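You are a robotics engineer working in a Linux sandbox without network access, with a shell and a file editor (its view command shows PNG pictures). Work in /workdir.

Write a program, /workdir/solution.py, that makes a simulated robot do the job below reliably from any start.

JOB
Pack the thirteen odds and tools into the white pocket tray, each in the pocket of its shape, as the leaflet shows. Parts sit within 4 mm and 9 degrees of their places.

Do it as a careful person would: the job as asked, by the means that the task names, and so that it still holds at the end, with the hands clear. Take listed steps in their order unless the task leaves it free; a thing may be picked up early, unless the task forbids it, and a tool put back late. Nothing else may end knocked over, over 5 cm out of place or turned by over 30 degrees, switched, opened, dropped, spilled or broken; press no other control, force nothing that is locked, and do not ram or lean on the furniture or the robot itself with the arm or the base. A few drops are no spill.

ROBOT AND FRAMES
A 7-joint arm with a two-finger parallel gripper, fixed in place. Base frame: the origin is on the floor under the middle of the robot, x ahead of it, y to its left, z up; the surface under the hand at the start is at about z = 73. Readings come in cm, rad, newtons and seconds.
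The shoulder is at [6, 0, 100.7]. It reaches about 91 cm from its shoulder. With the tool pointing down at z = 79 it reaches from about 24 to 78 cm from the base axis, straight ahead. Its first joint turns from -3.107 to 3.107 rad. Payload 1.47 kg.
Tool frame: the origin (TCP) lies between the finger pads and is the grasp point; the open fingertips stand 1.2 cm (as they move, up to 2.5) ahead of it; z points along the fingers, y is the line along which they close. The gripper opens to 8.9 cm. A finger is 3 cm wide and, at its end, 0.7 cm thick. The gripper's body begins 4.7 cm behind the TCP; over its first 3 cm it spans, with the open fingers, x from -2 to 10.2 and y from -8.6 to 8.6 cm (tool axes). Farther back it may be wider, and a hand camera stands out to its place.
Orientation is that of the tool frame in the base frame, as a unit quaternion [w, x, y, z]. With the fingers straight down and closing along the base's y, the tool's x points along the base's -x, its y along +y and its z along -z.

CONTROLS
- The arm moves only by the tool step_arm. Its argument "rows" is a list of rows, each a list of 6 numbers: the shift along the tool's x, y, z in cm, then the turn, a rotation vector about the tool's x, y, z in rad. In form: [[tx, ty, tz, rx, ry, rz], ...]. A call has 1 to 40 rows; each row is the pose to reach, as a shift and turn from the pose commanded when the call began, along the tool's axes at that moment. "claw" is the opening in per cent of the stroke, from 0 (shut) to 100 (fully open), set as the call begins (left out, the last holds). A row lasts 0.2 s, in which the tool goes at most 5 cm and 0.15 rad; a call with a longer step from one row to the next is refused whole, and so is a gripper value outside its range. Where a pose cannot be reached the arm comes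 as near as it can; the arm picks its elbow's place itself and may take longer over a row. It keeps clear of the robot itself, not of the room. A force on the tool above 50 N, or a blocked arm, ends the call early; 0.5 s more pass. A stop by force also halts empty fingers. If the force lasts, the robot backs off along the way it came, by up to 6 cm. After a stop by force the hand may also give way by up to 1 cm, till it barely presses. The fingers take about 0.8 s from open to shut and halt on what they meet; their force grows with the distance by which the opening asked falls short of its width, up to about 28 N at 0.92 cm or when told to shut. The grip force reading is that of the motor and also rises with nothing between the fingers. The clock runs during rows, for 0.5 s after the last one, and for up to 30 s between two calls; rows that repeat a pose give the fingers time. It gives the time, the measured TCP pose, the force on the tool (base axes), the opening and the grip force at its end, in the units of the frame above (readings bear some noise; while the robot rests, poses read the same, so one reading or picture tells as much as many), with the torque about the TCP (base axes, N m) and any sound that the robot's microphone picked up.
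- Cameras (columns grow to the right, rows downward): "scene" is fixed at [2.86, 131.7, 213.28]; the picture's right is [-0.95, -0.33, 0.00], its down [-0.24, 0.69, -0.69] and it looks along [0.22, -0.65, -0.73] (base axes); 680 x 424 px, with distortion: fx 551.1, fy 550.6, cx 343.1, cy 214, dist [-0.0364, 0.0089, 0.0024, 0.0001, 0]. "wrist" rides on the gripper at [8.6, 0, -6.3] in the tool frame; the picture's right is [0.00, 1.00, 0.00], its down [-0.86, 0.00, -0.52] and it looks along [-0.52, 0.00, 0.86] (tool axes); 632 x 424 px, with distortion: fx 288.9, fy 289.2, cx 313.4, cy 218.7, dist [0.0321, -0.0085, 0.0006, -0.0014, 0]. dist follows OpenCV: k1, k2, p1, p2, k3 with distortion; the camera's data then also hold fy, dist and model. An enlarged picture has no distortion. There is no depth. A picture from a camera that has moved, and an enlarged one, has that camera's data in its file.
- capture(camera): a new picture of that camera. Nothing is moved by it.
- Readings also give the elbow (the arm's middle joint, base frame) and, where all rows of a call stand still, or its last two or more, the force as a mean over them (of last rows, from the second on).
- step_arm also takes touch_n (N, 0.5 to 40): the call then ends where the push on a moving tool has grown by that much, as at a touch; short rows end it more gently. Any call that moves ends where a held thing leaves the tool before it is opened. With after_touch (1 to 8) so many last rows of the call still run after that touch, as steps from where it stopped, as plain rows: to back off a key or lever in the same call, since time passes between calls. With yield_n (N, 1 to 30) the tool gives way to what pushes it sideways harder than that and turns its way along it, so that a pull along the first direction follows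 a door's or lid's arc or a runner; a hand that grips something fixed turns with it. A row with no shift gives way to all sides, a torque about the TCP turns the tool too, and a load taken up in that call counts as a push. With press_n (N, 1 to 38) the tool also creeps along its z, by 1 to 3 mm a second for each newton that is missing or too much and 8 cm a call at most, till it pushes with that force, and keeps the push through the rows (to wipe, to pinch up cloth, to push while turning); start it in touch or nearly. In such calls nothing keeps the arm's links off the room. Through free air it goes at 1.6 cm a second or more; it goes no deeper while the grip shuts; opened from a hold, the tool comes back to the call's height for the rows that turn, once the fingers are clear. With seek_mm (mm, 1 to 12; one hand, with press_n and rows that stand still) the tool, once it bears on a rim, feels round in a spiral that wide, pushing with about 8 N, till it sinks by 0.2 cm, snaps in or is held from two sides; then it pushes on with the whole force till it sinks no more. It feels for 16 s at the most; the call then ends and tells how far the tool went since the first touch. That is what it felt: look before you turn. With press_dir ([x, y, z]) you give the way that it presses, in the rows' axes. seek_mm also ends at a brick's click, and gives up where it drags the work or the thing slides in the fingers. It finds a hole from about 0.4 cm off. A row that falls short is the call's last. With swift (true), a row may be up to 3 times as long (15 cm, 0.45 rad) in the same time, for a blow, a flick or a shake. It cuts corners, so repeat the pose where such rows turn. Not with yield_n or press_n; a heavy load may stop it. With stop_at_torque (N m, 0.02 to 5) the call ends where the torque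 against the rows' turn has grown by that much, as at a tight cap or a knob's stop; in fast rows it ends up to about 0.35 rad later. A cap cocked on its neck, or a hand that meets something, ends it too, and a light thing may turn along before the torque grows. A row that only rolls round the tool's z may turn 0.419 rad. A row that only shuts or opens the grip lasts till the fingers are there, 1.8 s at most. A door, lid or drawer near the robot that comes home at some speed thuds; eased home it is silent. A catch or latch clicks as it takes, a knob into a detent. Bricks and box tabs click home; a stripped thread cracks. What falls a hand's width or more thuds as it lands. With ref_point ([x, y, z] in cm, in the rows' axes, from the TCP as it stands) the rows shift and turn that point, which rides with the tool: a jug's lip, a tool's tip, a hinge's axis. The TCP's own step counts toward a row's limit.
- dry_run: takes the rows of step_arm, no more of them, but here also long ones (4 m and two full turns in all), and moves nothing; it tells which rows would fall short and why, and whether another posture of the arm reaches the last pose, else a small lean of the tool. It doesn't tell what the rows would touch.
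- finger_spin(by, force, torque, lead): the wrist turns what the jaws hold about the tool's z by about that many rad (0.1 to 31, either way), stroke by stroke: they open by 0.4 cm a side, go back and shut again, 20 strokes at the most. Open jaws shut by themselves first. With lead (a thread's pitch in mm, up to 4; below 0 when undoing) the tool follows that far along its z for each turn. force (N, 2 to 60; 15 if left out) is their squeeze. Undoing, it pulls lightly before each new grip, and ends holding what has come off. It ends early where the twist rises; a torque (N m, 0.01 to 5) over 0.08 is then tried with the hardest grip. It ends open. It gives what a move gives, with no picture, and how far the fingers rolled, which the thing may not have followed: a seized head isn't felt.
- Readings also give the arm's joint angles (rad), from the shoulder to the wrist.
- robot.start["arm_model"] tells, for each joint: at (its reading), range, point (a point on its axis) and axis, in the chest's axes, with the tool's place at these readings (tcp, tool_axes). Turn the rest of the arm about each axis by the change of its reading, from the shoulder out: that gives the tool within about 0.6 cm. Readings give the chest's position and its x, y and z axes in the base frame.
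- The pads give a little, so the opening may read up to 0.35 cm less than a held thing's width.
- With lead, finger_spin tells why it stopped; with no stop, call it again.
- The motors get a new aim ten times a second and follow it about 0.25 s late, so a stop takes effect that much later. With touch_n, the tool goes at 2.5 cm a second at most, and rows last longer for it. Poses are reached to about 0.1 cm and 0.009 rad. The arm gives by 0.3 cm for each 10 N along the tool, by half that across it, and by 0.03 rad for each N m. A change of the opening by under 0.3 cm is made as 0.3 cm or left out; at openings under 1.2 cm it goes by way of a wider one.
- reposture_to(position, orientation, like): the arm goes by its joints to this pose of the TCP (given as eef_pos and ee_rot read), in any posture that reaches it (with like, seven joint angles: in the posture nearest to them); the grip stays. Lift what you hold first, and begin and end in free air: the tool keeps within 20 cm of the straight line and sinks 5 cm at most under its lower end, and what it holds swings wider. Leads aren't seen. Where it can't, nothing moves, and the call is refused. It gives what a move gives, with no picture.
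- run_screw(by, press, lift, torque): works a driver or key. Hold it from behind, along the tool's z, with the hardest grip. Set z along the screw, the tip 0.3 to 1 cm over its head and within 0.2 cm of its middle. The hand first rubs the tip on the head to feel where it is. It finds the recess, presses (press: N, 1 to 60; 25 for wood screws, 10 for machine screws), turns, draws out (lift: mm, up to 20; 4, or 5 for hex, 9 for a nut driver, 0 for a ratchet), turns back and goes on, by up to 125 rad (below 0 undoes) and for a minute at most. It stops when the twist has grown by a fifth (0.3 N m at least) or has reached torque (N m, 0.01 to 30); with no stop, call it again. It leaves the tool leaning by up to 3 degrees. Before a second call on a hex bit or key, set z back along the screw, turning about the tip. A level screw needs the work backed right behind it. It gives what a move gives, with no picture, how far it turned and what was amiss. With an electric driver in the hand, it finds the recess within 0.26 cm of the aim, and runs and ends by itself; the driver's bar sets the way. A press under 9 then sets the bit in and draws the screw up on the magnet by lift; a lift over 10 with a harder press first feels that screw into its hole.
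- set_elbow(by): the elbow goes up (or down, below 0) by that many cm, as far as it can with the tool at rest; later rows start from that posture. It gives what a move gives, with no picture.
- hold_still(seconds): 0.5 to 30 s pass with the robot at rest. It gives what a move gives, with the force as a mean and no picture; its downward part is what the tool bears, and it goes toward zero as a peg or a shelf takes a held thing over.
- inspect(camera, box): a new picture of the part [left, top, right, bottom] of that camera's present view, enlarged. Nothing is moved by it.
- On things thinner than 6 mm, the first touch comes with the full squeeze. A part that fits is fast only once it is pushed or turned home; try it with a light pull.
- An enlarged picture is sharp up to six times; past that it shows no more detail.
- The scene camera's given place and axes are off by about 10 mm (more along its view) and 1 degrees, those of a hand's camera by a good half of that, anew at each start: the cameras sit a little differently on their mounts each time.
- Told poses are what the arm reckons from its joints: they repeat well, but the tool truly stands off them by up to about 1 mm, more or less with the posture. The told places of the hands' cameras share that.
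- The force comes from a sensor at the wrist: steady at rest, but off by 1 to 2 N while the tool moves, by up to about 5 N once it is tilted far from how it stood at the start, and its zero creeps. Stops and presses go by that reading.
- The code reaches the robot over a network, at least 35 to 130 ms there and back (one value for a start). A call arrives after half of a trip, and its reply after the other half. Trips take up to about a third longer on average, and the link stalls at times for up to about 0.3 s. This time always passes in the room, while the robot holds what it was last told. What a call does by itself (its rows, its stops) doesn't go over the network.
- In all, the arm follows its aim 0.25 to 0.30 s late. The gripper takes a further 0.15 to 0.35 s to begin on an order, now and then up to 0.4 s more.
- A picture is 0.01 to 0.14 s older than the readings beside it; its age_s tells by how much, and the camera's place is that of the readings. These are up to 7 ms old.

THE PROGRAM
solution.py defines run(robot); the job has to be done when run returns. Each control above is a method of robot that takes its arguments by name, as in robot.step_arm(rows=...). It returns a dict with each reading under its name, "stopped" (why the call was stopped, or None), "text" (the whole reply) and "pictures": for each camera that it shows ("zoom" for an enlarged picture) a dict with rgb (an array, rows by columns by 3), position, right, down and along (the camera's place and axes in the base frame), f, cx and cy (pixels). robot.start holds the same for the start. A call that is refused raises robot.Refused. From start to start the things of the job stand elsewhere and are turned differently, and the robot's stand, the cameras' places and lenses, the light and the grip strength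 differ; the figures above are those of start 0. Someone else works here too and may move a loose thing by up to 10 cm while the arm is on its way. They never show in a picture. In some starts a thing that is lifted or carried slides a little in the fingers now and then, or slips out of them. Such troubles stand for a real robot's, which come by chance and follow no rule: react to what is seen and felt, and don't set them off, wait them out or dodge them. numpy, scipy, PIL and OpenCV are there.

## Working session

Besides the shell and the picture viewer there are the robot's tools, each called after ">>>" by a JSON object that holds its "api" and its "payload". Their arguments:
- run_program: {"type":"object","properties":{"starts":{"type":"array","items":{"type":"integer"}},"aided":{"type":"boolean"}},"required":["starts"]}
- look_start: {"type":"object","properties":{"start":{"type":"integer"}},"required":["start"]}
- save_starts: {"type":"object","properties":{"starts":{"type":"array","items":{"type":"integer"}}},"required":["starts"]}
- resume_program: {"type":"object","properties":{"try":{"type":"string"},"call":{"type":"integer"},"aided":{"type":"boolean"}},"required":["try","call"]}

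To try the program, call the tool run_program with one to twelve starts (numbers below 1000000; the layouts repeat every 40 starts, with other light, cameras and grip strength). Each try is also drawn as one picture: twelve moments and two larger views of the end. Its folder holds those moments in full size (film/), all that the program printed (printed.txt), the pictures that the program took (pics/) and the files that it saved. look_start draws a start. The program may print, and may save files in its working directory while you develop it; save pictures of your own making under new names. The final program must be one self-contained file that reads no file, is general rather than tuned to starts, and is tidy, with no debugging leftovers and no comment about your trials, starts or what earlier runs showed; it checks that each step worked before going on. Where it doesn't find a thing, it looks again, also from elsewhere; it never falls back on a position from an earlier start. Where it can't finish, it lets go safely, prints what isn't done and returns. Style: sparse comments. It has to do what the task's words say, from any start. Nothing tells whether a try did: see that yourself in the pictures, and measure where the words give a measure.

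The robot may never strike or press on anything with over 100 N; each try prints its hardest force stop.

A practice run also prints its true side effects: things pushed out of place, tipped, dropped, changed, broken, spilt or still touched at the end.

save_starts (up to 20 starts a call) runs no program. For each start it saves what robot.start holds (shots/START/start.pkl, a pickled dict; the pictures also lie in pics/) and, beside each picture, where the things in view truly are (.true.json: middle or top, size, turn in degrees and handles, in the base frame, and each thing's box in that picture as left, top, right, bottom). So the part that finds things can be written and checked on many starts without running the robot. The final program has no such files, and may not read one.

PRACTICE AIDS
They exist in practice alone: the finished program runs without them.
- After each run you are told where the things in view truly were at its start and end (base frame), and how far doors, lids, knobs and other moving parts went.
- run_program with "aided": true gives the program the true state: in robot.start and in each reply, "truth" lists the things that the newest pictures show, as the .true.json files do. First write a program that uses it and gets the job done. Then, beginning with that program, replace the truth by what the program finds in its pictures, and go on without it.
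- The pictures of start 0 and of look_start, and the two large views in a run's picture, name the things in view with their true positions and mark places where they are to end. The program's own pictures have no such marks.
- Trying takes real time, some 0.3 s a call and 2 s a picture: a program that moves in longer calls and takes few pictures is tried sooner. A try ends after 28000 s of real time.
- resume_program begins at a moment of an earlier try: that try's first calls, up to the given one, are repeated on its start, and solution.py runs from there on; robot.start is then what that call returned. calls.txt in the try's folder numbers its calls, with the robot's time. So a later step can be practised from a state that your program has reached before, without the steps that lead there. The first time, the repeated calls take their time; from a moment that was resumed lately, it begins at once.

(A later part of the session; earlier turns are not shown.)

>>> {"api": "run_program", "payload": {"starts": [0], "aided": true}}

```text
start 0: the program ran to its end; ended at 31 s after 82 calls; force stops 0; side effects: none; picture: runs/005_start0/film.png
truly, at the start (base frame, cm): white pocket tray middle [45.4, 17.7, 74.1], turned -90.0 degrees; green screwdriver middle [34.0, 39.0, 74.2], turned 176.0 degrees; short red brush middle [49.8, -7.8, 73.9], turned -21.0 degrees; blue marker middle [60.4, 42.8, 74.0], turned 89.0 degrees; porcelain fuse holder middle [35.5, -13.6, 74.2], turned 106.0 degrees; orange timer middle [31.1, -2.7, 74.5], turned -97.0 degrees; round black buzzer middle [64.4, -17.4, 74.0], turned -176.0 degrees; white phone charger middle [52.6, 42.8, 74.4], turned -15.0 degrees; yellow transformer middle [29.6, 6.3, 74.8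], turned -19.0 degrees; dark red scent bottle middle [28.1, 34.1, 76.4], turned 7.0 degrees; teal block battery middle [38.8, 55.5, 75.4], turned -29.0 degrees; tall blue capacitor middle [61.7, 30.8, 75.1], turned 82.0 degrees; tall blue capacitor middle [61.9, 0.4, 75.1], turned 2.0 degrees; round silver motor middle [28.3, 48.6, 75.6], turned 2.0 degrees
truly, at the end (base frame, cm): white pocket tray middle [45.4, 17.7, 74.1], turned -90.0 degrees; green screwdriver middle [34.0, 39.0, 74.2], turned 176.0 degrees; short red brush middle [49.8, -7.8, 73.9], turned -21.0 degrees; blue marker middle [60.4, 42.8, 74.0], turned 89.0 degrees; orange timer middle [31.1, -2.7, 74.5], turned -97.0 degrees; round black buzzer middle [64.4, -17.4, 74.0], turned -176.0 degrees; white phone charger middle [52.6, 42.8, 74.4], turned -15.0 degrees; yellow transformer middle [29.6, 6.3, 74.8], turned -19.0 degrees; dark red scent bottle middle [28.1, 34.1, 76.4], turned 7.0 degrees; teal block battery middle [38.8, 55.5, 75.4], turned -29.0 degrees; tall blue capacitor middle [61.7, 30.8, 75.1], turned 82.0 degrees; tall blue capacitor middle [61.9, 0.4, 75.1], turned 2.0 degrees; round silver motor middle [28.3, 48.6, 75.6], turned 2.0 degrees
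[45, 17.7, 100] 0 -0.54 [44.98, 17.68, 99.98] [0.942, 0.358, -0.749, 1.58, 0.332, 1.84, -2.983] [6.283, 0.0] None
[50, -8, 92] 0.0 -0.5 [50.03, -8.04, 92.04] [-0.742, 0.485, 0.74, 1.649, -0.312, 1.648, -3.06] [6.283, 0.0] None
[38, -2, 92] 0.0 -0.54 [38.0, -2.01, 92.01] [-1.534, 0.148, 1.531, 2.157, -0.129, 1.522, -3.065] [6.109, -1.222] None
[40, 0, 95] 0.8 -0.2 [40.02, -0.01, 95.03] [-1.515, 1.096, 2.028, 2.285, -0.911, 1.768, -3.061] [6.283, -0.349] None
[42, 17, 100] 1.5 -0.2 [41.98, 16.99, 100.01] [-0.396, 1.724, 2.384, 1.95, -1.367, 2.581, -3.06] [6.283, 0.0] None
[42, 20, 102] 2.4 -0.3 [42.03, 17.06, 100.05] [-0.284, 1.813, 2.491, 1.943, -1.445, 2.71, -3.056] [6.283, 0.0] None
[46, 18, 104] 3.1 -0.2 [42.03, 17.06, 100.04] [-0.284, 1.813, 2.491, 1.943, -1.445, 2.71, -3.056] [6.283, 0.0] None
[40, 42, 95] 3.6 -0.4 [42.03, 17.06, 100.04] [-0.284, 1.813, 2.491, 1.943, -1.445, 2.71, -3.056] [6.283, 0.0] None
[48, 36, 94] 2.2 -0.2 [32.91, 13.23, 98.24] [-1.018, 1.742, 2.26, 2.334, -0.935, 2.037, -1.785] [5.934, -1.396] None
[40, 30, 100] 4.8 -0.2 [31.85, 19.36, 103.79] [-0.086, 1.894, 2.744, 2.185, -1.183, 2.724, -3.06] [6.283, 0.0] None
```

```bash
cd /workdir && ls runs runs/005_start0 dev && python3 -c "
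import pickle
V=pickle.load(open('runs/005_start0/views.pkl','rb'))
print(len(V)); print([(v['name'].split()[-1],round(v['f'])) for v in V])
"
```

```text
dev:
base.py
leaf.png
leaf2.png
scene0.jpg
scene10.jpg
scene20.jpg
scene30.jpg
wrist0.jpg
wrist10.jpg
wrist20.jpg
wrist30.jpg

runs:
002_start1
004_start0
005_start0

runs/005_start0:
calls.txt
film
film.png
pics
printed.txt
solution.py
views.pkl
62
[('full', 289), ('tray', 487), ('screwdriver', 888), ('holder', 2133), ('timer', 1703), ('transformer', 2183), ('bottle', 1551), ('motor', 1898), ('full', 289), ('tray', 376), ('brush', 815), ('holder', 1596), ('timer', 1296), ('full', 289), ('tray', 494), ('holder', 1630), ('timer', 1312), ('transformer', 1695), ('full', 289), ('tray', 483), ('brush', 879), ('holder', 1490), ('timer', 1282), ('buzzer', 2037), ('transformer', 1744), ('full', 289), ('tray', 472), ('screwdriver', 1044), ('charger', 2486), ('transformer', 1867), ('full', 289), ('tray', 470), ('screwdriver', 1044), ('charger', 2518), ('transformer', 1886), ('full', 289), ('tray', 470), ('screwdriver', 1044), ('charger', 2518), ('transformer', 1886), ('full', 289), ('tray', 470), ('screwdriver', 1044), ('charger', 2518), ('transformer', 1886), ('full', 289), ('tray', 506), ('screwdriver', 947), ('brush', 972), ('timer', 1323), ('transformer', 1771), ('bottle', 1528), ('battery', 2872), ('capacitor', 3173), ('motor', 2054), ('full', 289), ('tray', 456), ('screwdriver', 1110), ('marker', 1353), ('charger', 2561), ('bottle', 1907), ('capacitor', 2561)]
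```

```bash
cd /workdir && python3 - <<'EOF'
s=open('solution.py').read()
i=s.index('    views=[');j=s.index('\n',i)
s=s[:i]+"    views=[([46,17.7,103],-0.1,-0.54),([46,34,96],-0.3,-0.3),([50,30,96],-1.2,-0.1),([44,20,102],-1.5,-0.5),([50,2,95],-1.7,-0.3),([50,-4,96],-2.6,-0.2),([42,16,104],-3.1,-0.4),([40,20,98],-3.1,0.0),([42,44,95],-3.3,-0.3),([46,36,95],-4.2,-0.2),([44,20,102],-4.7,-0.5),([44,6,96],-4.7,-0.1),([44,16,92],-3.9,-0.1)]"+s[j:]
open('solution.py','w').write(s)
EOF
```

```text
(no output)
```

>>> {"api": "run_program", "payload": {"starts": [0], "aided": true}}

```text
start 0: the program ran to its end; ended at 42 s after 112 calls; force stops 0; side effects: none; picture: runs/006_start0/film.png
truly, at the start (base frame, cm): white pocket tray middle [45.4, 17.7, 74.1], turned -90.0 degrees; green screwdriver middle [34.0, 39.0, 74.2], turned 176.0 degrees; short red brush middle [49.8, -7.8, 73.9], turned -21.0 degrees; blue marker middle [60.4, 42.8, 74.0], turned 89.0 degrees; porcelain fuse holder middle [35.5, -13.6, 74.2], turned 106.0 degrees; orange timer middle [31.1, -2.7, 74.5], turned -97.0 degrees; round black buzzer middle [64.4, -17.4, 74.0], turned -176.0 degrees; white phone charger middle [52.6, 42.8, 74.4], turned -15.0 degrees; yellow transformer middle [29.6, 6.3, 74.8], turned -19.0 degrees; dark red scent bottle middle [28.1, 34.1, 76.4], turned 7.0 degrees; teal block battery middle [38.8, 55.5, 75.4], turned -29.0 degrees; tall blue capacitor middle [61.7, 30.8, 75.1], turned 82.0 degrees; tall blue capacitor middle [61.9, 0.4, 75.1], turned 2.0 degrees; round silver motor middle [28.3, 48.6, 75.6], turned 2.0 degrees
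truly, at the end (base frame, cm): white pocket tray middle [45.4, 17.7, 74.1], turned -90.0 degrees; green screwdriver middle [34.0, 39.0, 74.2], turned 176.0 degrees; blue marker middle [60.4, 42.8, 74.0], turned 89.0 degrees; porcelain fuse holder middle [35.5, -13.6, 74.2], turned 106.0 degrees; orange timer middle [31.1, -2.7, 74.5], turned -97.0 degrees; round black buzzer middle [64.4, -17.4, 74.0], turned -176.0 degrees; white phone charger middle [52.6, 42.8, 74.4], turned -15.0 degrees; yellow transformer middle [29.6, 6.3, 74.8], turned -19.0 degrees; dark red scent bottle middle [28.1, 34.1, 76.4], turned 7.0 degrees; teal block battery middle [38.8, 55.5, 75.4], turned -29.0 degrees; tall blue capacitor middle [61.7, 30.8, 75.1], turned 82.0 degrees; tall blue capacitor middle [61.9, 0.4, 75.1], turned 2.0 degrees; round silver motor middle [28.3, 48.6, 75.6], turned 2.0 degrees; leaflet middle [78.1, 23.8, 86.3], turned -98.0 degrees
[46, 17.7, 103] -0.1 -0.54 [46.01, 17.68, 102.98] [0.899, 0.374, -0.761, 1.478, 0.382, 1.922, -2.901] [6.283, -0.175] None
[46, 34, 96] -0.3 -0.3 [46.03, 33.96, 96.0] [1.152, 0.417, -0.682, 1.595, 0.475, 1.463, -2.468] [5.934, -0.698] None
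[50, 30, 96] -1.2 -0.1 [50.06, 30.02, 96.0] [1.384, 0.314, -0.93, 1.81, 0.384, 1.155, -1.621] [5.061, -1.571] None
[44, 20, 102] -1.5 -0.5 [43.98, 20.03, 102.05] [1.281, -0.449, -0.897, 2.26, 0.145, 1.004, -1.302] [4.538, -2.618] None
[50, 2, 95] -1.7 -0.3 [49.98, 1.99, 95.07] [1.199, -0.293, -1.216, 2.227, 0.028, 0.979, -1.463] [4.712, -2.443] None
[50, -4, 96] -2.6 -0.2 [50.0, -4.04, 95.99] [0.771, -0.304, -0.866, 2.316, -0.141, 0.866, -0.552] [3.665, -3.142] None
[42, 16, 104] -3.1 -0.4 [42.01, 16.01, 104.03] [0.625, -0.569, -0.105, 2.468, -0.307, 0.906, 0.634] [2.793, -4.363] None
[40, 20, 98] -3.1 0.0 [39.97, 20.03, 98.05] [0.71, -0.26, -0.162, 2.269, -0.051, 1.133, 0.532] [2.618, -4.363] None
[42, 44, 95] -3.3 -0.3 [41.95, 43.95, 94.96] [0.888, 0.251, 0.096, 1.826, -0.358, 0.967, 1.33] [1.745, -4.538] None
[46, 36, 95] -4.2 -0.2 [46.01, 36.01, 94.98] [0.888, 0.286, -0.089, 1.728, -0.182, 1.194, 1.932] [1.222, -5.061] None
[44, 20, 102] -4.7 -0.5 [43.99, 19.95, 102.03] [0.871, 0.07, -0.176, 1.824, -0.374, 1.578, 2.306] [0.698, -5.236] None
[44, 6, 96] -4.7 -0.1 [43.96, 5.99, 96.03] [0.709, -0.295, -0.461, 2.328, -0.255, 1.114, 1.941] [1.222, -5.585] None
[44, 16, 92] -3.9 -0.1 [44.04, 15.96, 91.99] [0.867, -0.169, -0.415, 2.36, -0.204, 0.915, 1.337] [1.745, -5.061] None
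```

```bash
cd /workdir && python3 -c "
import pickle,cv2,numpy as np,collections
V=pickle.load(open('runs/005_start0/views.pkl','rb'))+pickle.load(open('runs/006_start0/views.pkl','rb'))
pickle.dump(V,open('dev/views0.pkl','wb'))
G=collections.defaultdict(list)
for i,v in enumerate(V): G[v['name'].split()[-1]].append(i)
print(dict(G))
def sheet(name,idx,cols=4):
    ims=[]
    for i in idx:
        im=cv2.resize(np.ascontiguousarray(V[i]['rgb'][:,:,::-1]),(474,318),interpolation=cv2.INTER_AREA)
        cv2.putText(im,str(i),(5,25),0,0.9,(0,255,255),2); ims.append(im)
    while len(ims)%cols: ims.append(ims[0]*0)
    cv2.imwrite(name,np.vstack([np.hstack(ims[i:i+cols]) for i in range(0,len(ims),cols)]),[1,92])
sheet('dev/a.jpg',sum([G[k][::max(1,len(G[k])//4)][:4] for k in ['screwdriver','brush','marker','holder']],[]))
sheet('dev/b.jpg',sum([G[k][::max(1,len(G[k])//4)][:4] for k in ['timer','buzzer','charger','transformer']],[]))
sheet('dev/c.jpg',sum([G[k][::max(1,len(G[k])//4)][:4] for k in ['bottle','battery','capacitor','motor']],[]))
"
```

```text
{'full': [0, 8, 13, 18, 25, 30, 35, 40, 45, 55, 62, 71, 76, 82, 89, 94, 100, 111, 118, 124, 133, 138, 143], 'tray': [1, 9, 14, 19, 26, 31, 36, 41, 46, 56, 63, 72, 77, 83, 90, 95, 101, 112, 119, 125, 134, 139, 144], 'screwdriver': [2, 27, 32, 37, 42, 47, 57, 64, 84, 102, 113, 120, 126], 'holder': [3, 11, 15, 21, 65, 97], 'timer': [4, 12, 16, 22, 49, 66, 79, 114, 135, 140], 'transformer': [5, 17, 24, 29, 34, 39, 44, 50, 67, 80, 92, 107, 115, 136, 141, 146], 'bottle': [6, 51, 60, 68, 87, 116, 129], 'motor': [7, 54, 70, 110, 117, 123, 132], 'brush': [10, 20, 48, 91, 96, 103], 'buzzer': [23, 98, 105], 'charger': [28, 33, 38, 43, 59, 73, 86, 106, 121, 128, 145], 'battery': [52, 69, 74, 122, 130], 'capacitor': [53, 61, 75, 81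, 88, 93, 99, 108, 109, 131, 137, 142, 147], 'marker': [58, 78, 85, 104, 127]}
```

View /workdir/dev/a.jpg

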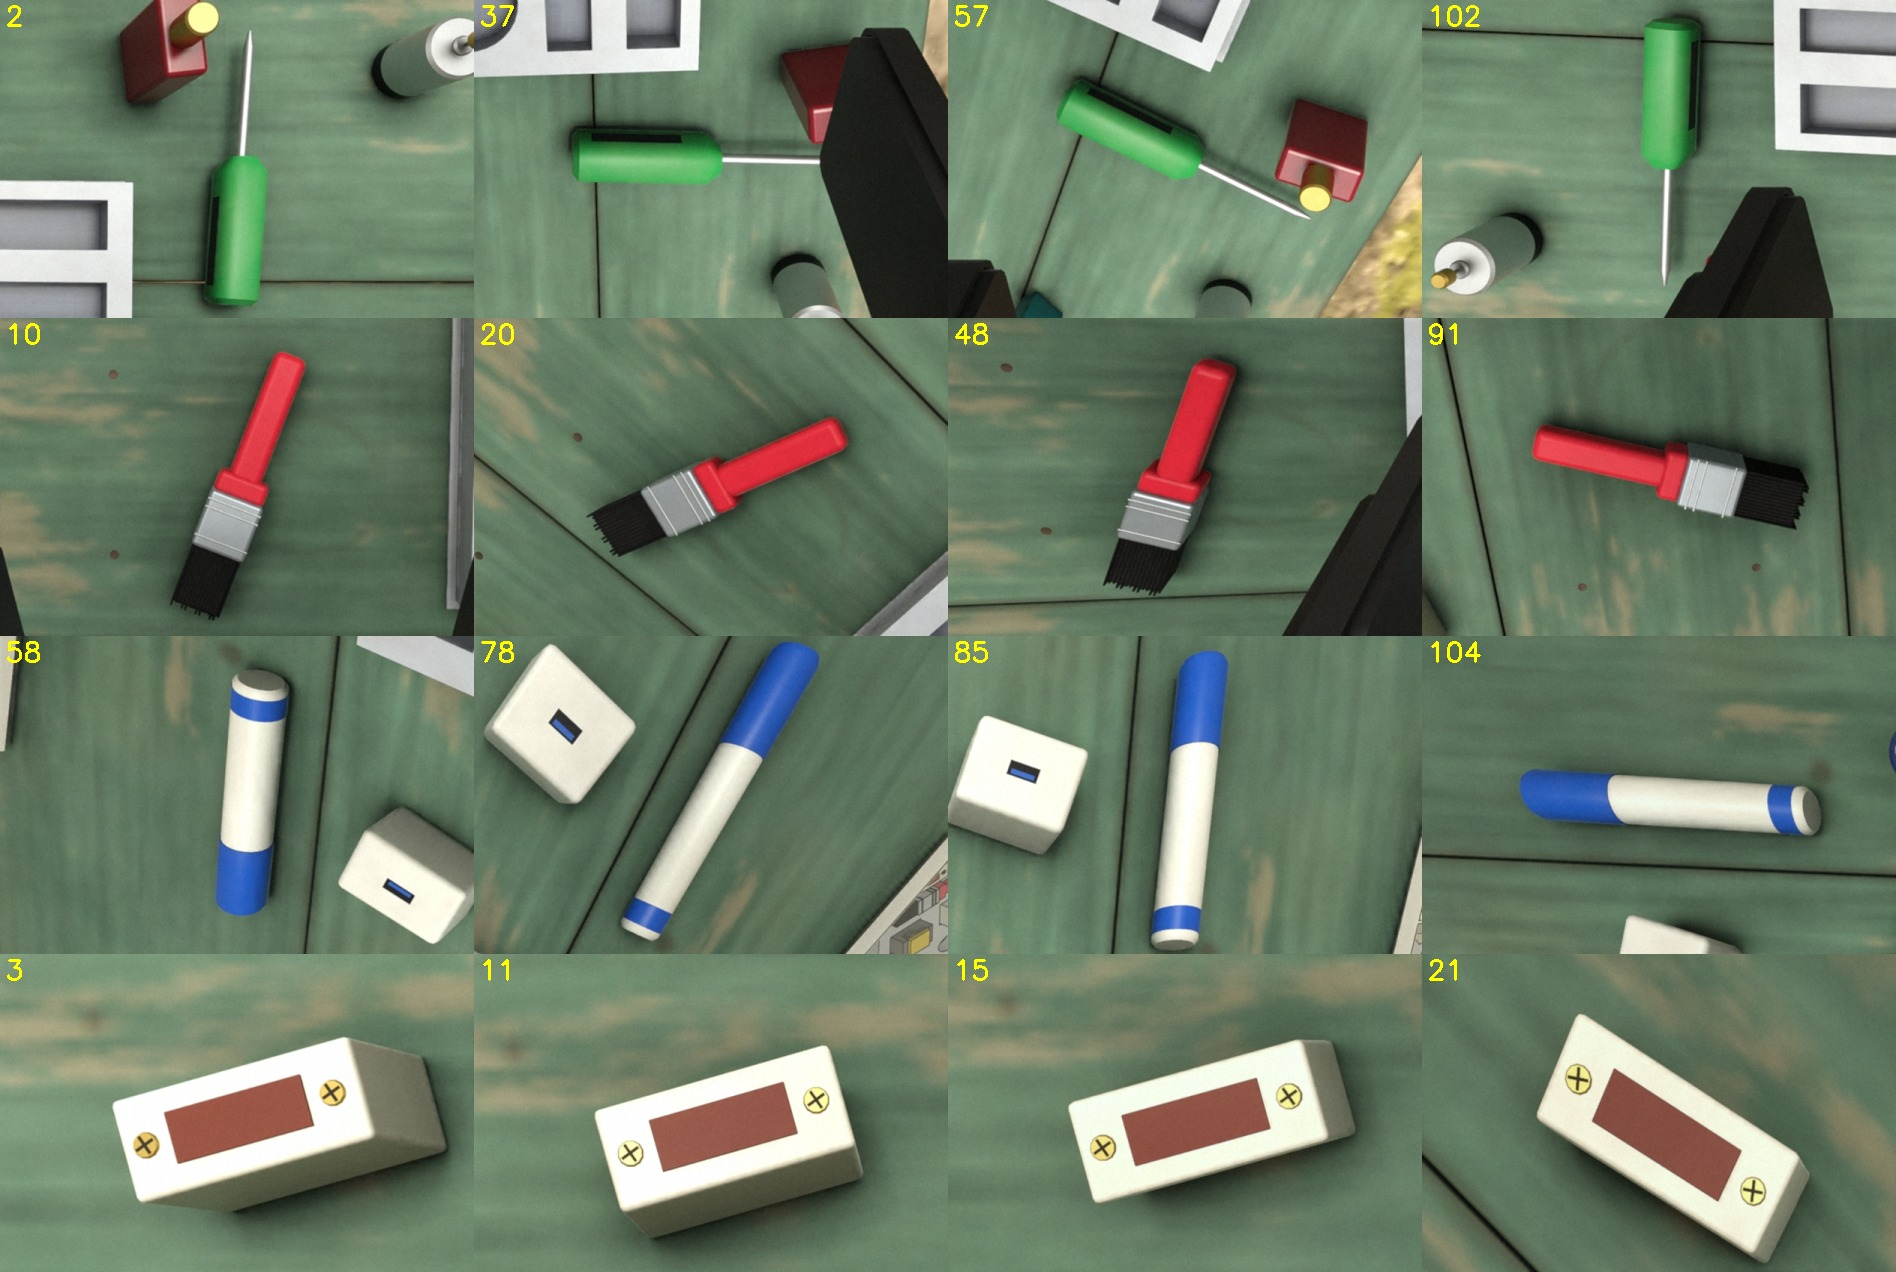

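View /workdir/dev/b.jpg

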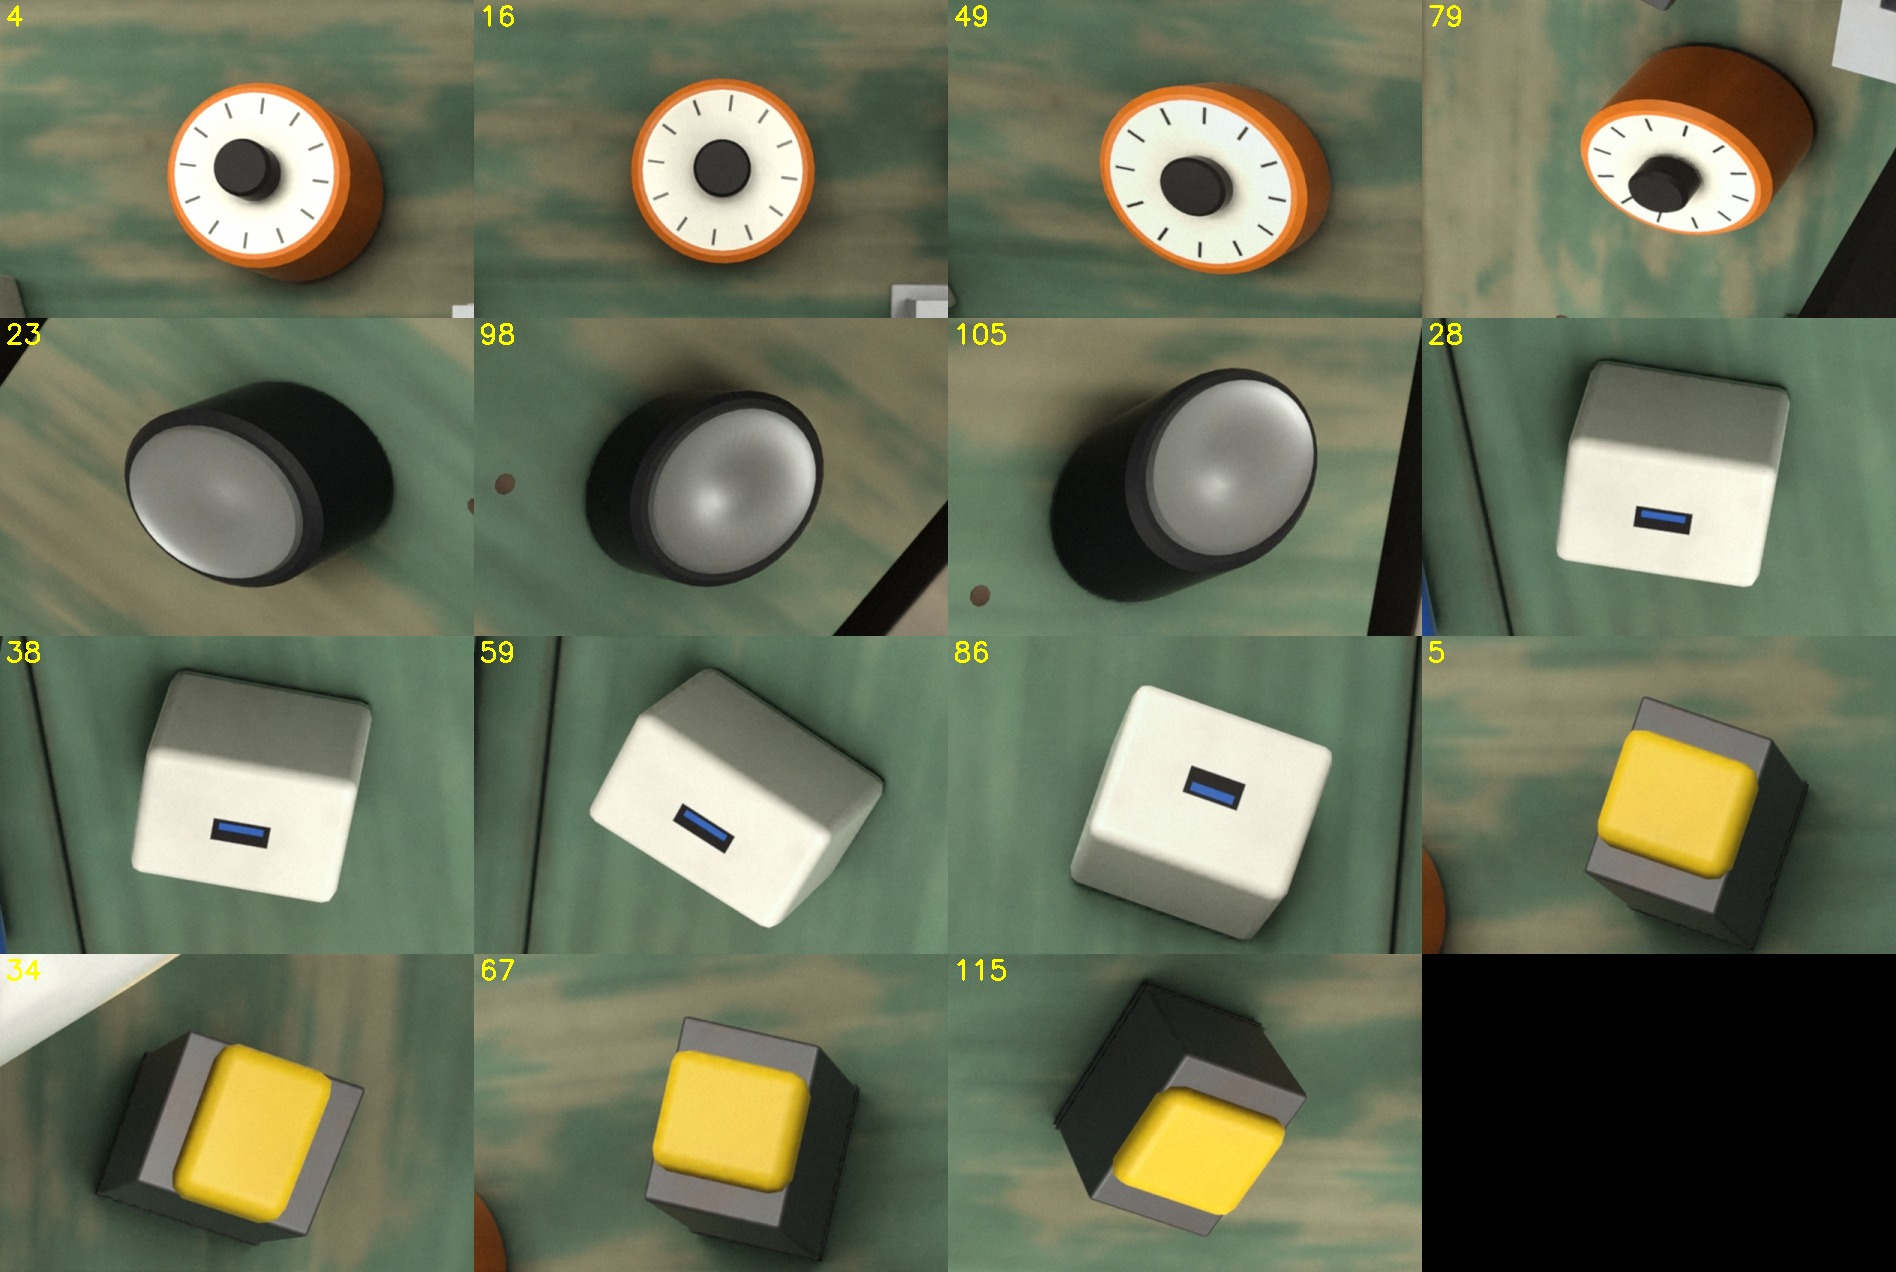

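View /workdir/dev/c.jpg

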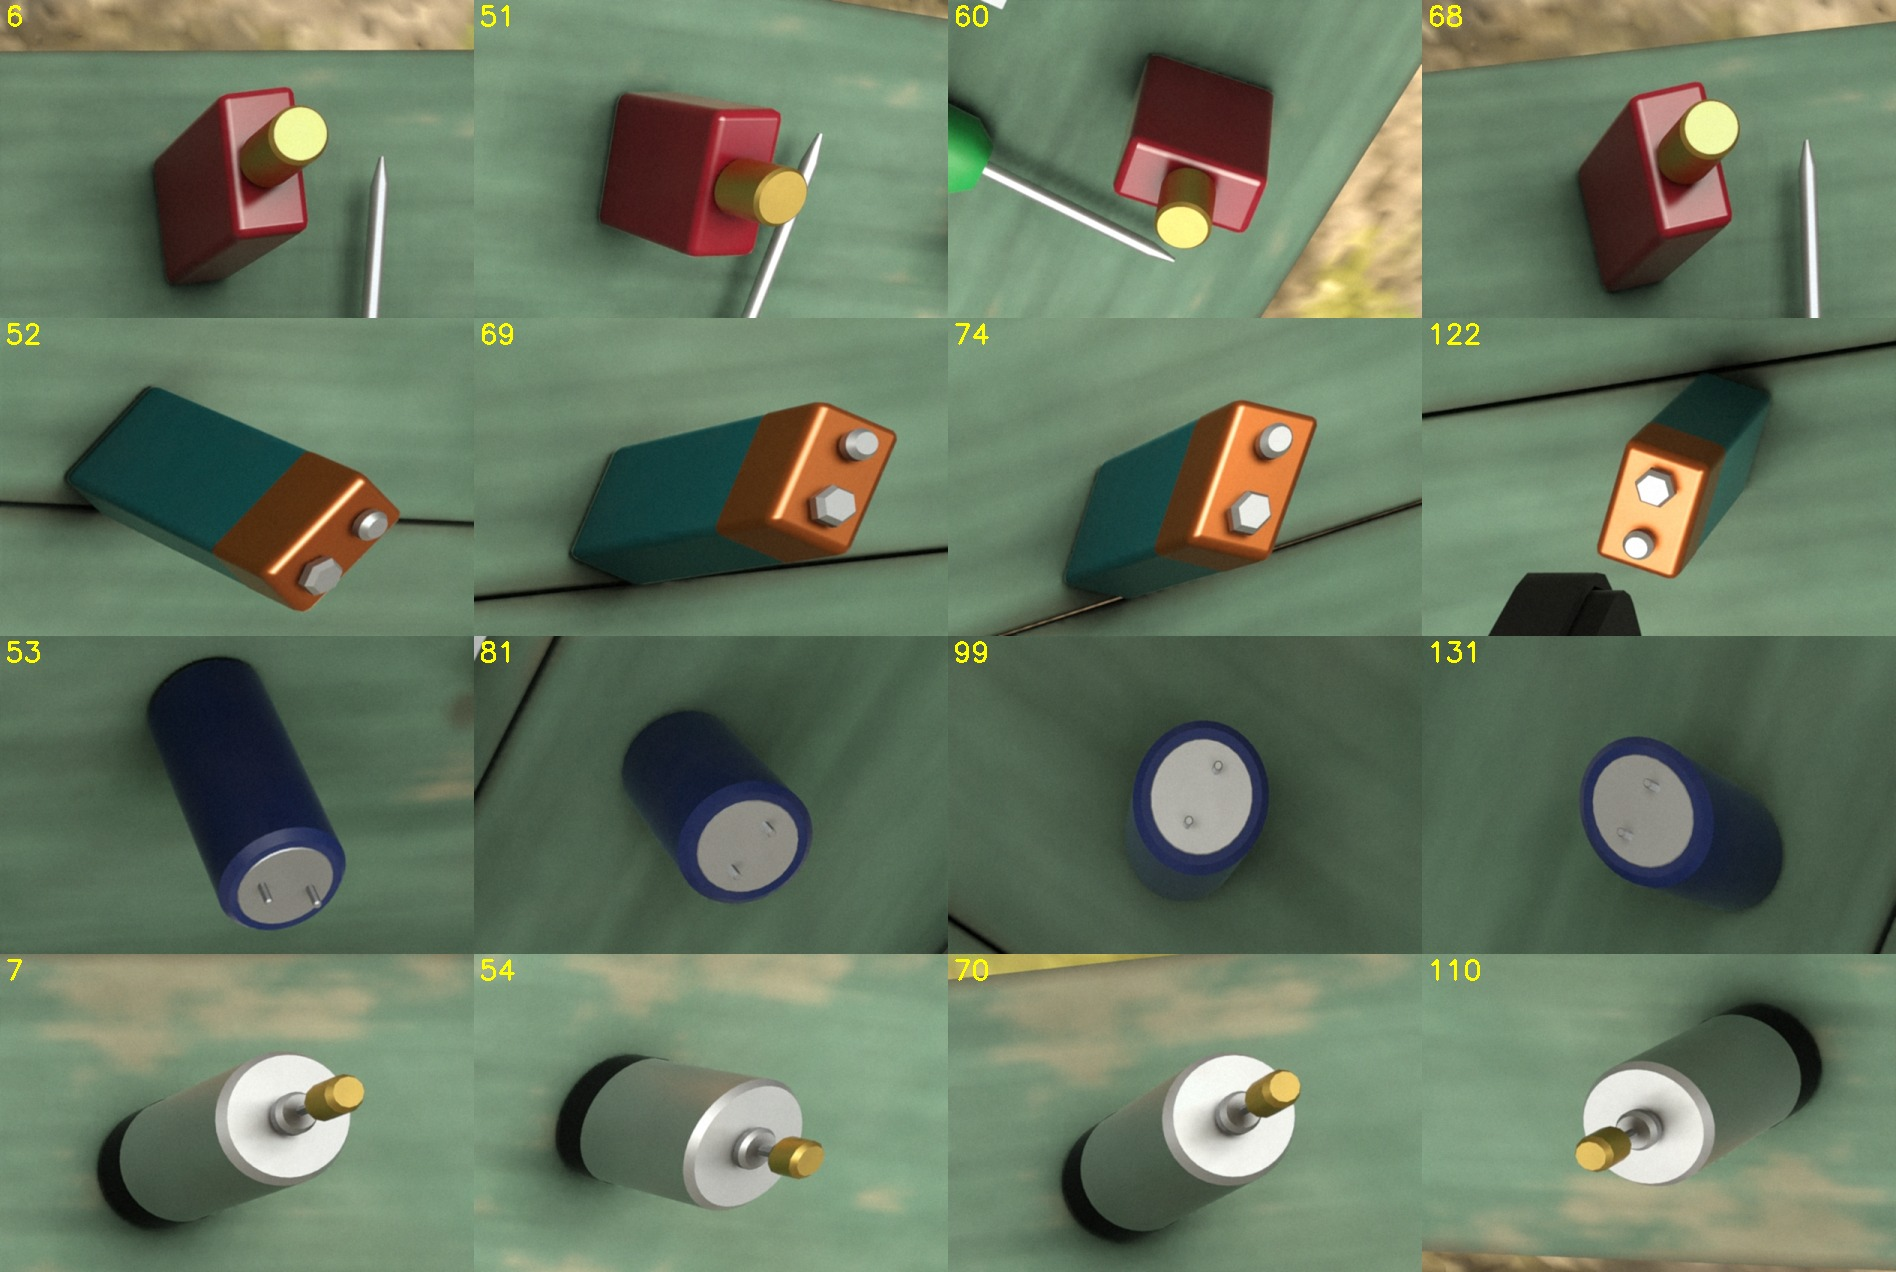

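```bash
cd /workdir
cat > dev/trayba.py <<'EOF'
import pickle,cv2,numpy as np
from scipy.spatial.transform import Rotation as Rot
from scipy.optimize import least_squares
from scipy.ndimage import map_coordinates
V=[v for v in pickle.load(open('dev/views0.pkl','rb')) if v['name'] in('full','white pocket tray')]
V=V[:10]+V[16:]
def se3(x):
    T=np.eye(4);T[:3,:3]=Rot.from_rotvec(x[3:6]).as_matrix();T[:3,3]=x[:3];return T
def told(v):
    T=np.eye(4);R=np.c_[v['right'],v['down'],v['along']];u,_,w=np.linalg.svd(R);T[:3,:3]=u@w;T[:3,3]=v['position'];return T
def proj(v,Pc):
    x=Pc[:,:2]/Pc[:,2:]
    if 'dist' in v:
        k1,k2,p1,p2,k3=v['dist'];r=(x**2).sum(1);a,b=x.T
        x=x*(1+k1*r+k2*r*r)[:,None]+np.c_[2*p1*a*b+p2*(r+2*a*a),p1*(r+2*b*b)+2*p2*a*b]
    return x*[v['f'],v.get('fy',v['f'])]+[v['cx'],v['cy']]
G={'outer':[-15.4,15.4,-10.9,10.9],'fuse':[6.74,12.78,-9.97,-7.25],'sd':[-14,-5.52,-9.97,-7.25],'shaft':[-5.52,1.7,-9.1,-8.1],'bh':[6.68,14.04,-5.72,-2.87],'bs':[.44,6.68,-5.25,-3.35],'marker':[-13.95,-1.35,-5.45,-3.15],'tr':[9.4,13.77,-.62,2.7],'ch':[1.64,6.8,-.9,3.0],'bat':[-6.1,-4.2,5.8,8.7],'bot':[-13.4,-8.84,6,8.5],'buz':[-3.47,1.1,2.19],'tim':[-10.96,1.1,2.78],'mot':[11.6,7.2,1.75],'c1':[5.5,7.2,1.42],'c2':[.18,7.2,1.42]}
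keys=list(G);g0=np.concatenate([G[k] for k in keys])
def pts(g):
    P=[];N=[];i=0
    for k in keys:
        n=len(G[k]);a=g[i:i+n];i+=n
        if n==3:
            t=np.linspace(0,2*np.pi,24,endpoint=False);d=np.c_[np.cos(t),np.sin(t)];P.append(a[:2]+a[2]*d);N.append(d)
        else:
            sg=-1 if k=='outer' else 1
            m=24 if k=='outer' else 6
            t=np.linspace(.12,.88,m)
            for side in range(4):
                if (k,side) in(('shaft',0),('bs',1)): continue
                tt=t
                if (k,side)==('sd',1): tt=np.array([.12,.18,.82,.88])
                if (k,side)==('bh',0): tt=np.array([.08,.92])
                if side<2: P.append(np.c_[tt*0+a[side],a[2]+tt*(a[3]-a[2])]);N.append(np.tile([sg*(2*side-1),0],(len(tt),1)))
                else: P.append(np.c_[a[0]+tt*(a[1]-a[0]),tt*0+a[side]]);N.append(np.tile([0,sg*(2*side-5)],(len(tt),1)))
    P=np.vstack(P);N=np.vstack(N);return np.c_[P,P[:,0]*0],np.c_[N,N[:,0]*0]
T0=se3([45.4,17.7,75.2,0,0,-np.pi/2])
def measure(v,Tc,g,rng):
    P,N=pts(g);Pc=P@Tc[:3,:3].T+Tc[:3,3];uv=proj(v,Pc)
    t=proj(v,Pc+.01*np.cross(N,[0,0,1])@Tc[:3,:3].T)-uv;o=proj(v,Pc+.01*N@Tc[:3,:3].T)-uv
    n=np.c_[-t[:,1],t[:,0]];n/=np.linalg.norm(n,axis=1)[:,None];n*=np.sign((n*o).sum(1))[:,None]
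    s=np.arange(-rng-2,rng+2.01,.25);Q=uv[:,None]+s[None,:,None]*n[:,None]
    gray=cv2.GaussianBlur(v['rgb'].astype(np.float32).min(2),(0,0),.7)
    I=map_coordinates(gray,[Q[...,1],Q[...,0]],order=3,cval=np.nan,mode='constant',prefilter=True)
    d=(I[:,8:]-I[:,:-8]);d=np.nan_to_num(d);d[I[:,8:]<110]=0;k=d.argmax(1);ok=(d.max(1)>18)&(k>0)&(k<d.shape[1]-1)&(np.nanmin(I,1)>35)&np.isfinite(I).all(1)
    k=np.clip(k,1,d.shape[1]-2);r=np.arange(len(k));a,b,c=d[r,k-1],d[r,k],d[r,k+1]
    off=s[k+4]+.25*.5*(a-c)/np.minimum(a-2*b+c,-1e-6)
    return np.where(ok)[0],(uv+off[:,None]*n)[ok],n[ok]
Ts=[np.linalg.inv(told(v))@T0 for v in V]
g=g0.copy()
def res(v,Tc,g,m):
    P,_=pts(g);i,q,n=m;return ((proj(v,P[i]@Tc[:3,:3].T+Tc[:3,3])-q)*n).sum(1)
for it,rng in enumerate([14,10,6,4,3,2,2]):
    M=[measure(v,T,g,rng*v['f']/289 if rng>3 else rng) for v,T in zip(V,Ts)]
    for j,v in enumerate(V):
        x=least_squares(lambda x:np.r_[res(v,Ts[j]@se3(x),g,M[j]),x*[1,1,1,50,50,50]*(1 if it<3 else .01)],np.zeros(6),loss='cauchy',f_scale=max(.3,rng/4)).x;Ts[j]=Ts[j]@se3(x)
    if it>=3:
        Z=[j for j,v in enumerate(V) if 'dist' not in v]
        g[4:]=least_squares(lambda y:np.concatenate([res(V[j],Ts[j],np.r_[g[:4],y],M[j]) for j in Z]+[.01*(y-g0[4:])]),g[4:],loss='cauchy',f_scale=.3).x
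i=0
for k in keys:
    n=len(G[k]);a=g[i:i+n];i+=n
    print(k,a.round(3), '' if n==3 else ('centre',((a[0]+a[1])/2).round(3),((a[2]+a[3])/2).round(3),'size',(a[1]-a[0]).round(3),(a[3]-a[2]).round(3)))
def he(x,idx): return np.concatenate([res(V[j],np.linalg.inv(told(V[j])@se3(x[:6]))@T0@se3(x[6:]),g,M[j]) for j in idx])
for name,idx in(('full',[j for j,v in enumerate(V) if 'dist' in v]),('zoom',[j for j,v in enumerate(V) if 'dist' not in v])):
    x=least_squares(he,np.zeros(12),args=(idx,),loss='cauchy').x;print(name,x.round(4))
    for j in idx:
        E=np.linalg.inv(T0@se3(x[6:]))@told(V[j])@se3(x[:6])@Ts[j]
        print(j,len(M[j][0]),np.median(abs(res(V[j],Ts[j],g,M[j]))).round(2),E[:3,3].round(3),Rot.from_matrix(E[:3,:3]).as_rotvec().round(4))
pickle.dump(x,open('dev/he0.pkl','wb'))
EOF
python3 dev/trayba.py 2>&1 | grep -v Warn | sed 's/np.float64//g'
python3 - <<'EOF'
import pickle,numpy as np
from scipy.spatial.transform import Rotation as Rot
for s in range(0,40,4):
    d=pickle.load(open(f'/workdir/shots/{s}/start.pkl','rb'));p=d['pictures']['wrist']
    w,x,y,z=d['ee_rot'];R=Rot.from_quat([x,y,z,w]).as_matrix()
    print(s,(R.T@(p['position']-d['eef_pos'])).round(2),(R.T@p['along']).round(3),p['f'],p['cx'],p['cy'],p['dist'],d['joint angles'][-1])
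EOF
```

```text
  d=(I[:,8:]-I[:,:-8]);d=np.nan_to_num(d);d[I[:,8:]<110]=0;k=d.argmax(1);ok=(d.max(1)>18)&(k>0)&(k<d.shape[1]-1)&(np.nanmin(I,1)>35)&np.isfinite(I).all(1)
outer [-15.4  15.4 -10.9  10.9] ('centre', (0.0), (0.0), 'size', (30.8), (21.8))
fuse [ 6.784 12.755 -9.951 -7.24 ] ('centre', (9.769), (-8.596), 'size', (5.971), (2.711))
sd [-13.942  -5.435  -9.916  -7.191] ('centre', (-9.689), (-8.554), 'size', (8.507), (2.725))
shaft [-10.432  -1.871  -9.1   -25.019] ('centre', (-6.151), (-17.059), 'size', (8.561), (-15.919))
bh [ 6.701 13.993 -5.787 -2.861] ('centre', (10.347), (-4.324), 'size', (7.292), (2.926))
bs [ 0.466 10.732 -5.255 -3.337] ('centre', (5.599), (-4.296), 'size', (10.266), (1.918))
marker [-13.917  -1.314  -5.423  -3.102] ('centre', (-7.615), (-4.262), 'size', (12.603), (2.321))
tr [ 9.371 13.691 -0.671  2.626] ('centre', (11.531), (0.978), 'size', (4.321), (3.297))
ch [ 1.62   6.783 -0.964  2.974] ('centre', (4.202), (1.005), 'size', (5.162), (3.939))
bat [-6.193 -4.194  5.945  8.856] ('centre', (-5.194), (7.401), 'size', (1.999), (2.911))
bot [-13.445  -8.868   6.185   8.693] ('centre', (-11.157), (7.439), 'size', (4.576), (2.509))
buz [-3.475  1.041  2.173] 
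tim [-10.976   1.077   2.794] 
mot [11.565  7.28   1.748] 
c1 [5.455 7.322 1.394] 
c2 [0.14  7.36  1.398] 
full [ 1.110e-02 -1.693e-01 -1.497e+00 -2.000e-03 -6.000e-03 -3.600e-03
 -2.951e-01  3.034e-01 -3.213e-01  3.500e-03 -1.070e-02 -3.000e-04]
0 381 0.12 [-0.014  0.04  -0.364] [ 0.0052  0.0008 -0.0011]
2 234 0.11 [-0.4   -0.081 -0.014] [0.0017 0.0097 0.0002]
4 216 0.11 [-0.342  0.125 -0.06 ] [ 0.0023  0.0082 -0.0018]
6 337 0.16 [-0.218  0.067 -0.158] [-0.0001  0.0065 -0.0008]
8 409 0.12 [ 0.049  0.086 -0.269] [-0.0015 -0.0014 -0.0011]
10 387 0.16 [ 0.046  0.35  -0.258] [ 0.0038  0.0008 -0.0042]
12 133 0.13 [ 0.084  0.344 -0.253] [ 0.0008 -0.009  -0.0005]
14 404 0.13 [-0.009  0.033 -0.438] [ 0.0028 -0.0004 -0.0004]
16 374 0.18 [ 0.487  0.04  -0.373] [ 0.0026  0.0084 -0.0004]
18 368 0.2 [ 0.486 -0.104 -0.357] [-0.0066  0.0072 -0.0016]
20 419 0.15 [ 0.167  0.047 -0.487] [-0.0006 -0.0001 -0.0006]
22 245 0.11 [-0.233 -0.066 -0.207] [-0.0058  0.0047  0.001 ]
24 285 0.12 [-0.351 -0.132 -0.195] [-0.0067  0.0083  0.0016]
26 412 0.12 [ 0.011  0.001 -0.468] [-0.0089 -0.0054  0.0004]
28 322 0.14 [ 0.118  0.003 -0.372] [-0.0065  0.0028  0.0007]
30 239 0.17 [ 0.774 -0.024 -0.362] [-0.0058  0.016   0.    ]
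32 202 0.15 [ 0.46  -0.104 -0.441] [-0.0166  0.0091 -0.0026]
34 412 0.14 [ 0.034 -0.014 -0.403] [-0.0059 -0.0018 -0.0007]
36 408 0.16 [-0.227  0.024 -0.092] [-0.0007  0.0077 -0.0009]
38 377 0.11 [-0.005 -0.053 -0.116] [-0.0054  0.0068  0.0005]
zoom [-4.270e-02 -1.805e-01 -1.512e+00 -1.800e-03 -4.800e-03 -3.200e-03
 -2.827e-01  3.083e-01 -3.386e-01  6.700e-03 -7.700e-03 -5.000e-04]
1 365 0.1 [-0.036  0.035 -0.341] [ 0.0029  0.0004 -0.001 ]
3 240 0.11 [-0.417 -0.093  0.026] [-0.0023  0.009   0.0006]
5 214 0.15 [-0.336  0.118 -0.008] [-0.001   0.0062 -0.0023]
7 337 0.14 [-0.228  0.056 -0.124] [-0.0034  0.0038 -0.0012]
9 369 0.12 [ 0.051  0.081 -0.266] [-0.0038 -0.0042 -0.0006]
11 368 0.18 [ 0.023  0.343 -0.247] [ 0.0016  0.0009 -0.0031]
13 137 0.17 [ 0.075  0.32  -0.294] [ 0.0016 -0.0118 -0.0028]
15 383 0.1 [-0.041  0.03  -0.416] [ 0.0031 -0.0012 -0.0007]
17 355 0.17 [ 0.462  0.022 -0.357] [-0.0005  0.0067 -0.0006]
19 327 0.21 [ 0.417 -0.098 -0.288] [-0.0064  0.0063 -0.0008]
21 373 0.17 [ 0.15   0.064 -0.448] [-0.0003  0.     -0.0005]
23 241 0.13 [-0.265 -0.072 -0.204] [-0.0076  0.0015  0.001 ]
25 288 0.17 [-0.375 -0.124 -0.198] [-0.0081  0.0042  0.0017]
27 392 0.13 [ 0.025  0.008 -0.442] [-0.0081 -0.0062  0.0004]
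29 318 0.15 [ 0.105  0.015 -0.342] [-0.0065 -0.0008  0.0014]
31 246 0.17 [ 0.77  -0.009 -0.305] [-0.0077  0.0099  0.0004]
33 191 0.16 [ 0.454 -0.098 -0.386] [-0.0199  0.0056 -0.0026]
35 390 0.12 [ 0.039 -0.034 -0.389] [-0.0049 -0.0019 -0.001 ]
37 389 0.17 [-0.231  0.017 -0.078] [-0.0047  0.0041 -0.0005]
39 374 0.12 [-0.013 -0.029 -0.111] [-0.0082  0.0024  0.0008]
0 [ 8.52  0.03 -6.3 ] [-0.519 -0.     0.855] 288.9 313.4 218.7 [ 0.0321 -0.0085  0.0006 -0.0014  0.    ] -2.477
4 [ 8.73  0.02 -6.25] [-0.517 -0.001  0.856] 288.9 313.4 218.7 [ 0.0321 -0.0085  0.0006 -0.0014  0.    ] -2.517
8 [ 8.66 -0.06 -6.28] [-0.517 -0.     0.856] 288.9 313.4 218.7 [ 0.0321 -0.0085  0.0006 -0.0014  0.    ] -2.091
12 [ 8.63 -0.09 -6.24] [-0.517  0.001  0.856] 288.9 313.4 218.7 [ 0.0321 -0.0085  0.0006 -0.0014  0.    ] -1.977
16 [ 8.68  0.05 -6.28] [-0.517  0.001  0.856] 288.9 313.4 218.7 [ 0.0321 -0.0085  0.0006 -0.0014  0.    ] -2.461
20 [ 8.67  0.06 -6.26] [-0.518  0.     0.856] 288.9 313.4 218.7 [ 0.0321 -0.0085  0.0006 -0.0014  0.    ] -2.419
24 [ 8.54  0.04 -6.27] [-0.516 -0.     0.857] 288.9 313.4 218.7 [ 0.0321 -0.0085  0.0006 -0.0014  0.    ] -2.478
28 [ 8.64 -0.08 -6.28] [-0.518  0.     0.855] 288.9 313.4 218.7 [ 0.0321 -0.0085  0.0006 -0.0014  0.    ] 2.414
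32 [ 8.64  0.03 -6.3 ] [-0.518 -0.002  0.855] 288.9 313.4 218.7 [ 0.0321 -0.0085  0.0006 -0.0014  0.    ] -2.496
36 [ 8.62  0.05 -6.27] [-0.518  0.     0.856] 288.9 313.4 218.7 [ 0.0321 -0.0085  0.0006 -0.0014  0.    ] -2.402
```

```bash
cd /workdir && python3 -c "
import pickle,cv2,numpy as np
V=pickle.load(open('dev/views0.pkl','rb'))
ims=[np.ascontiguousarray(V[i]['rgb'][:,:,::-1]) for i in (144,112,57,90)]
ims=[cv2.resize(i,(800,536),interpolation=cv2.INTER_CUBIC) for i in ims]
cv2.imwrite('dev/a.jpg',np.vstack([np.hstack(ims[:2]),np.hstack(ims[2:])]),[1,92])
"
```

```text
(no output)
```

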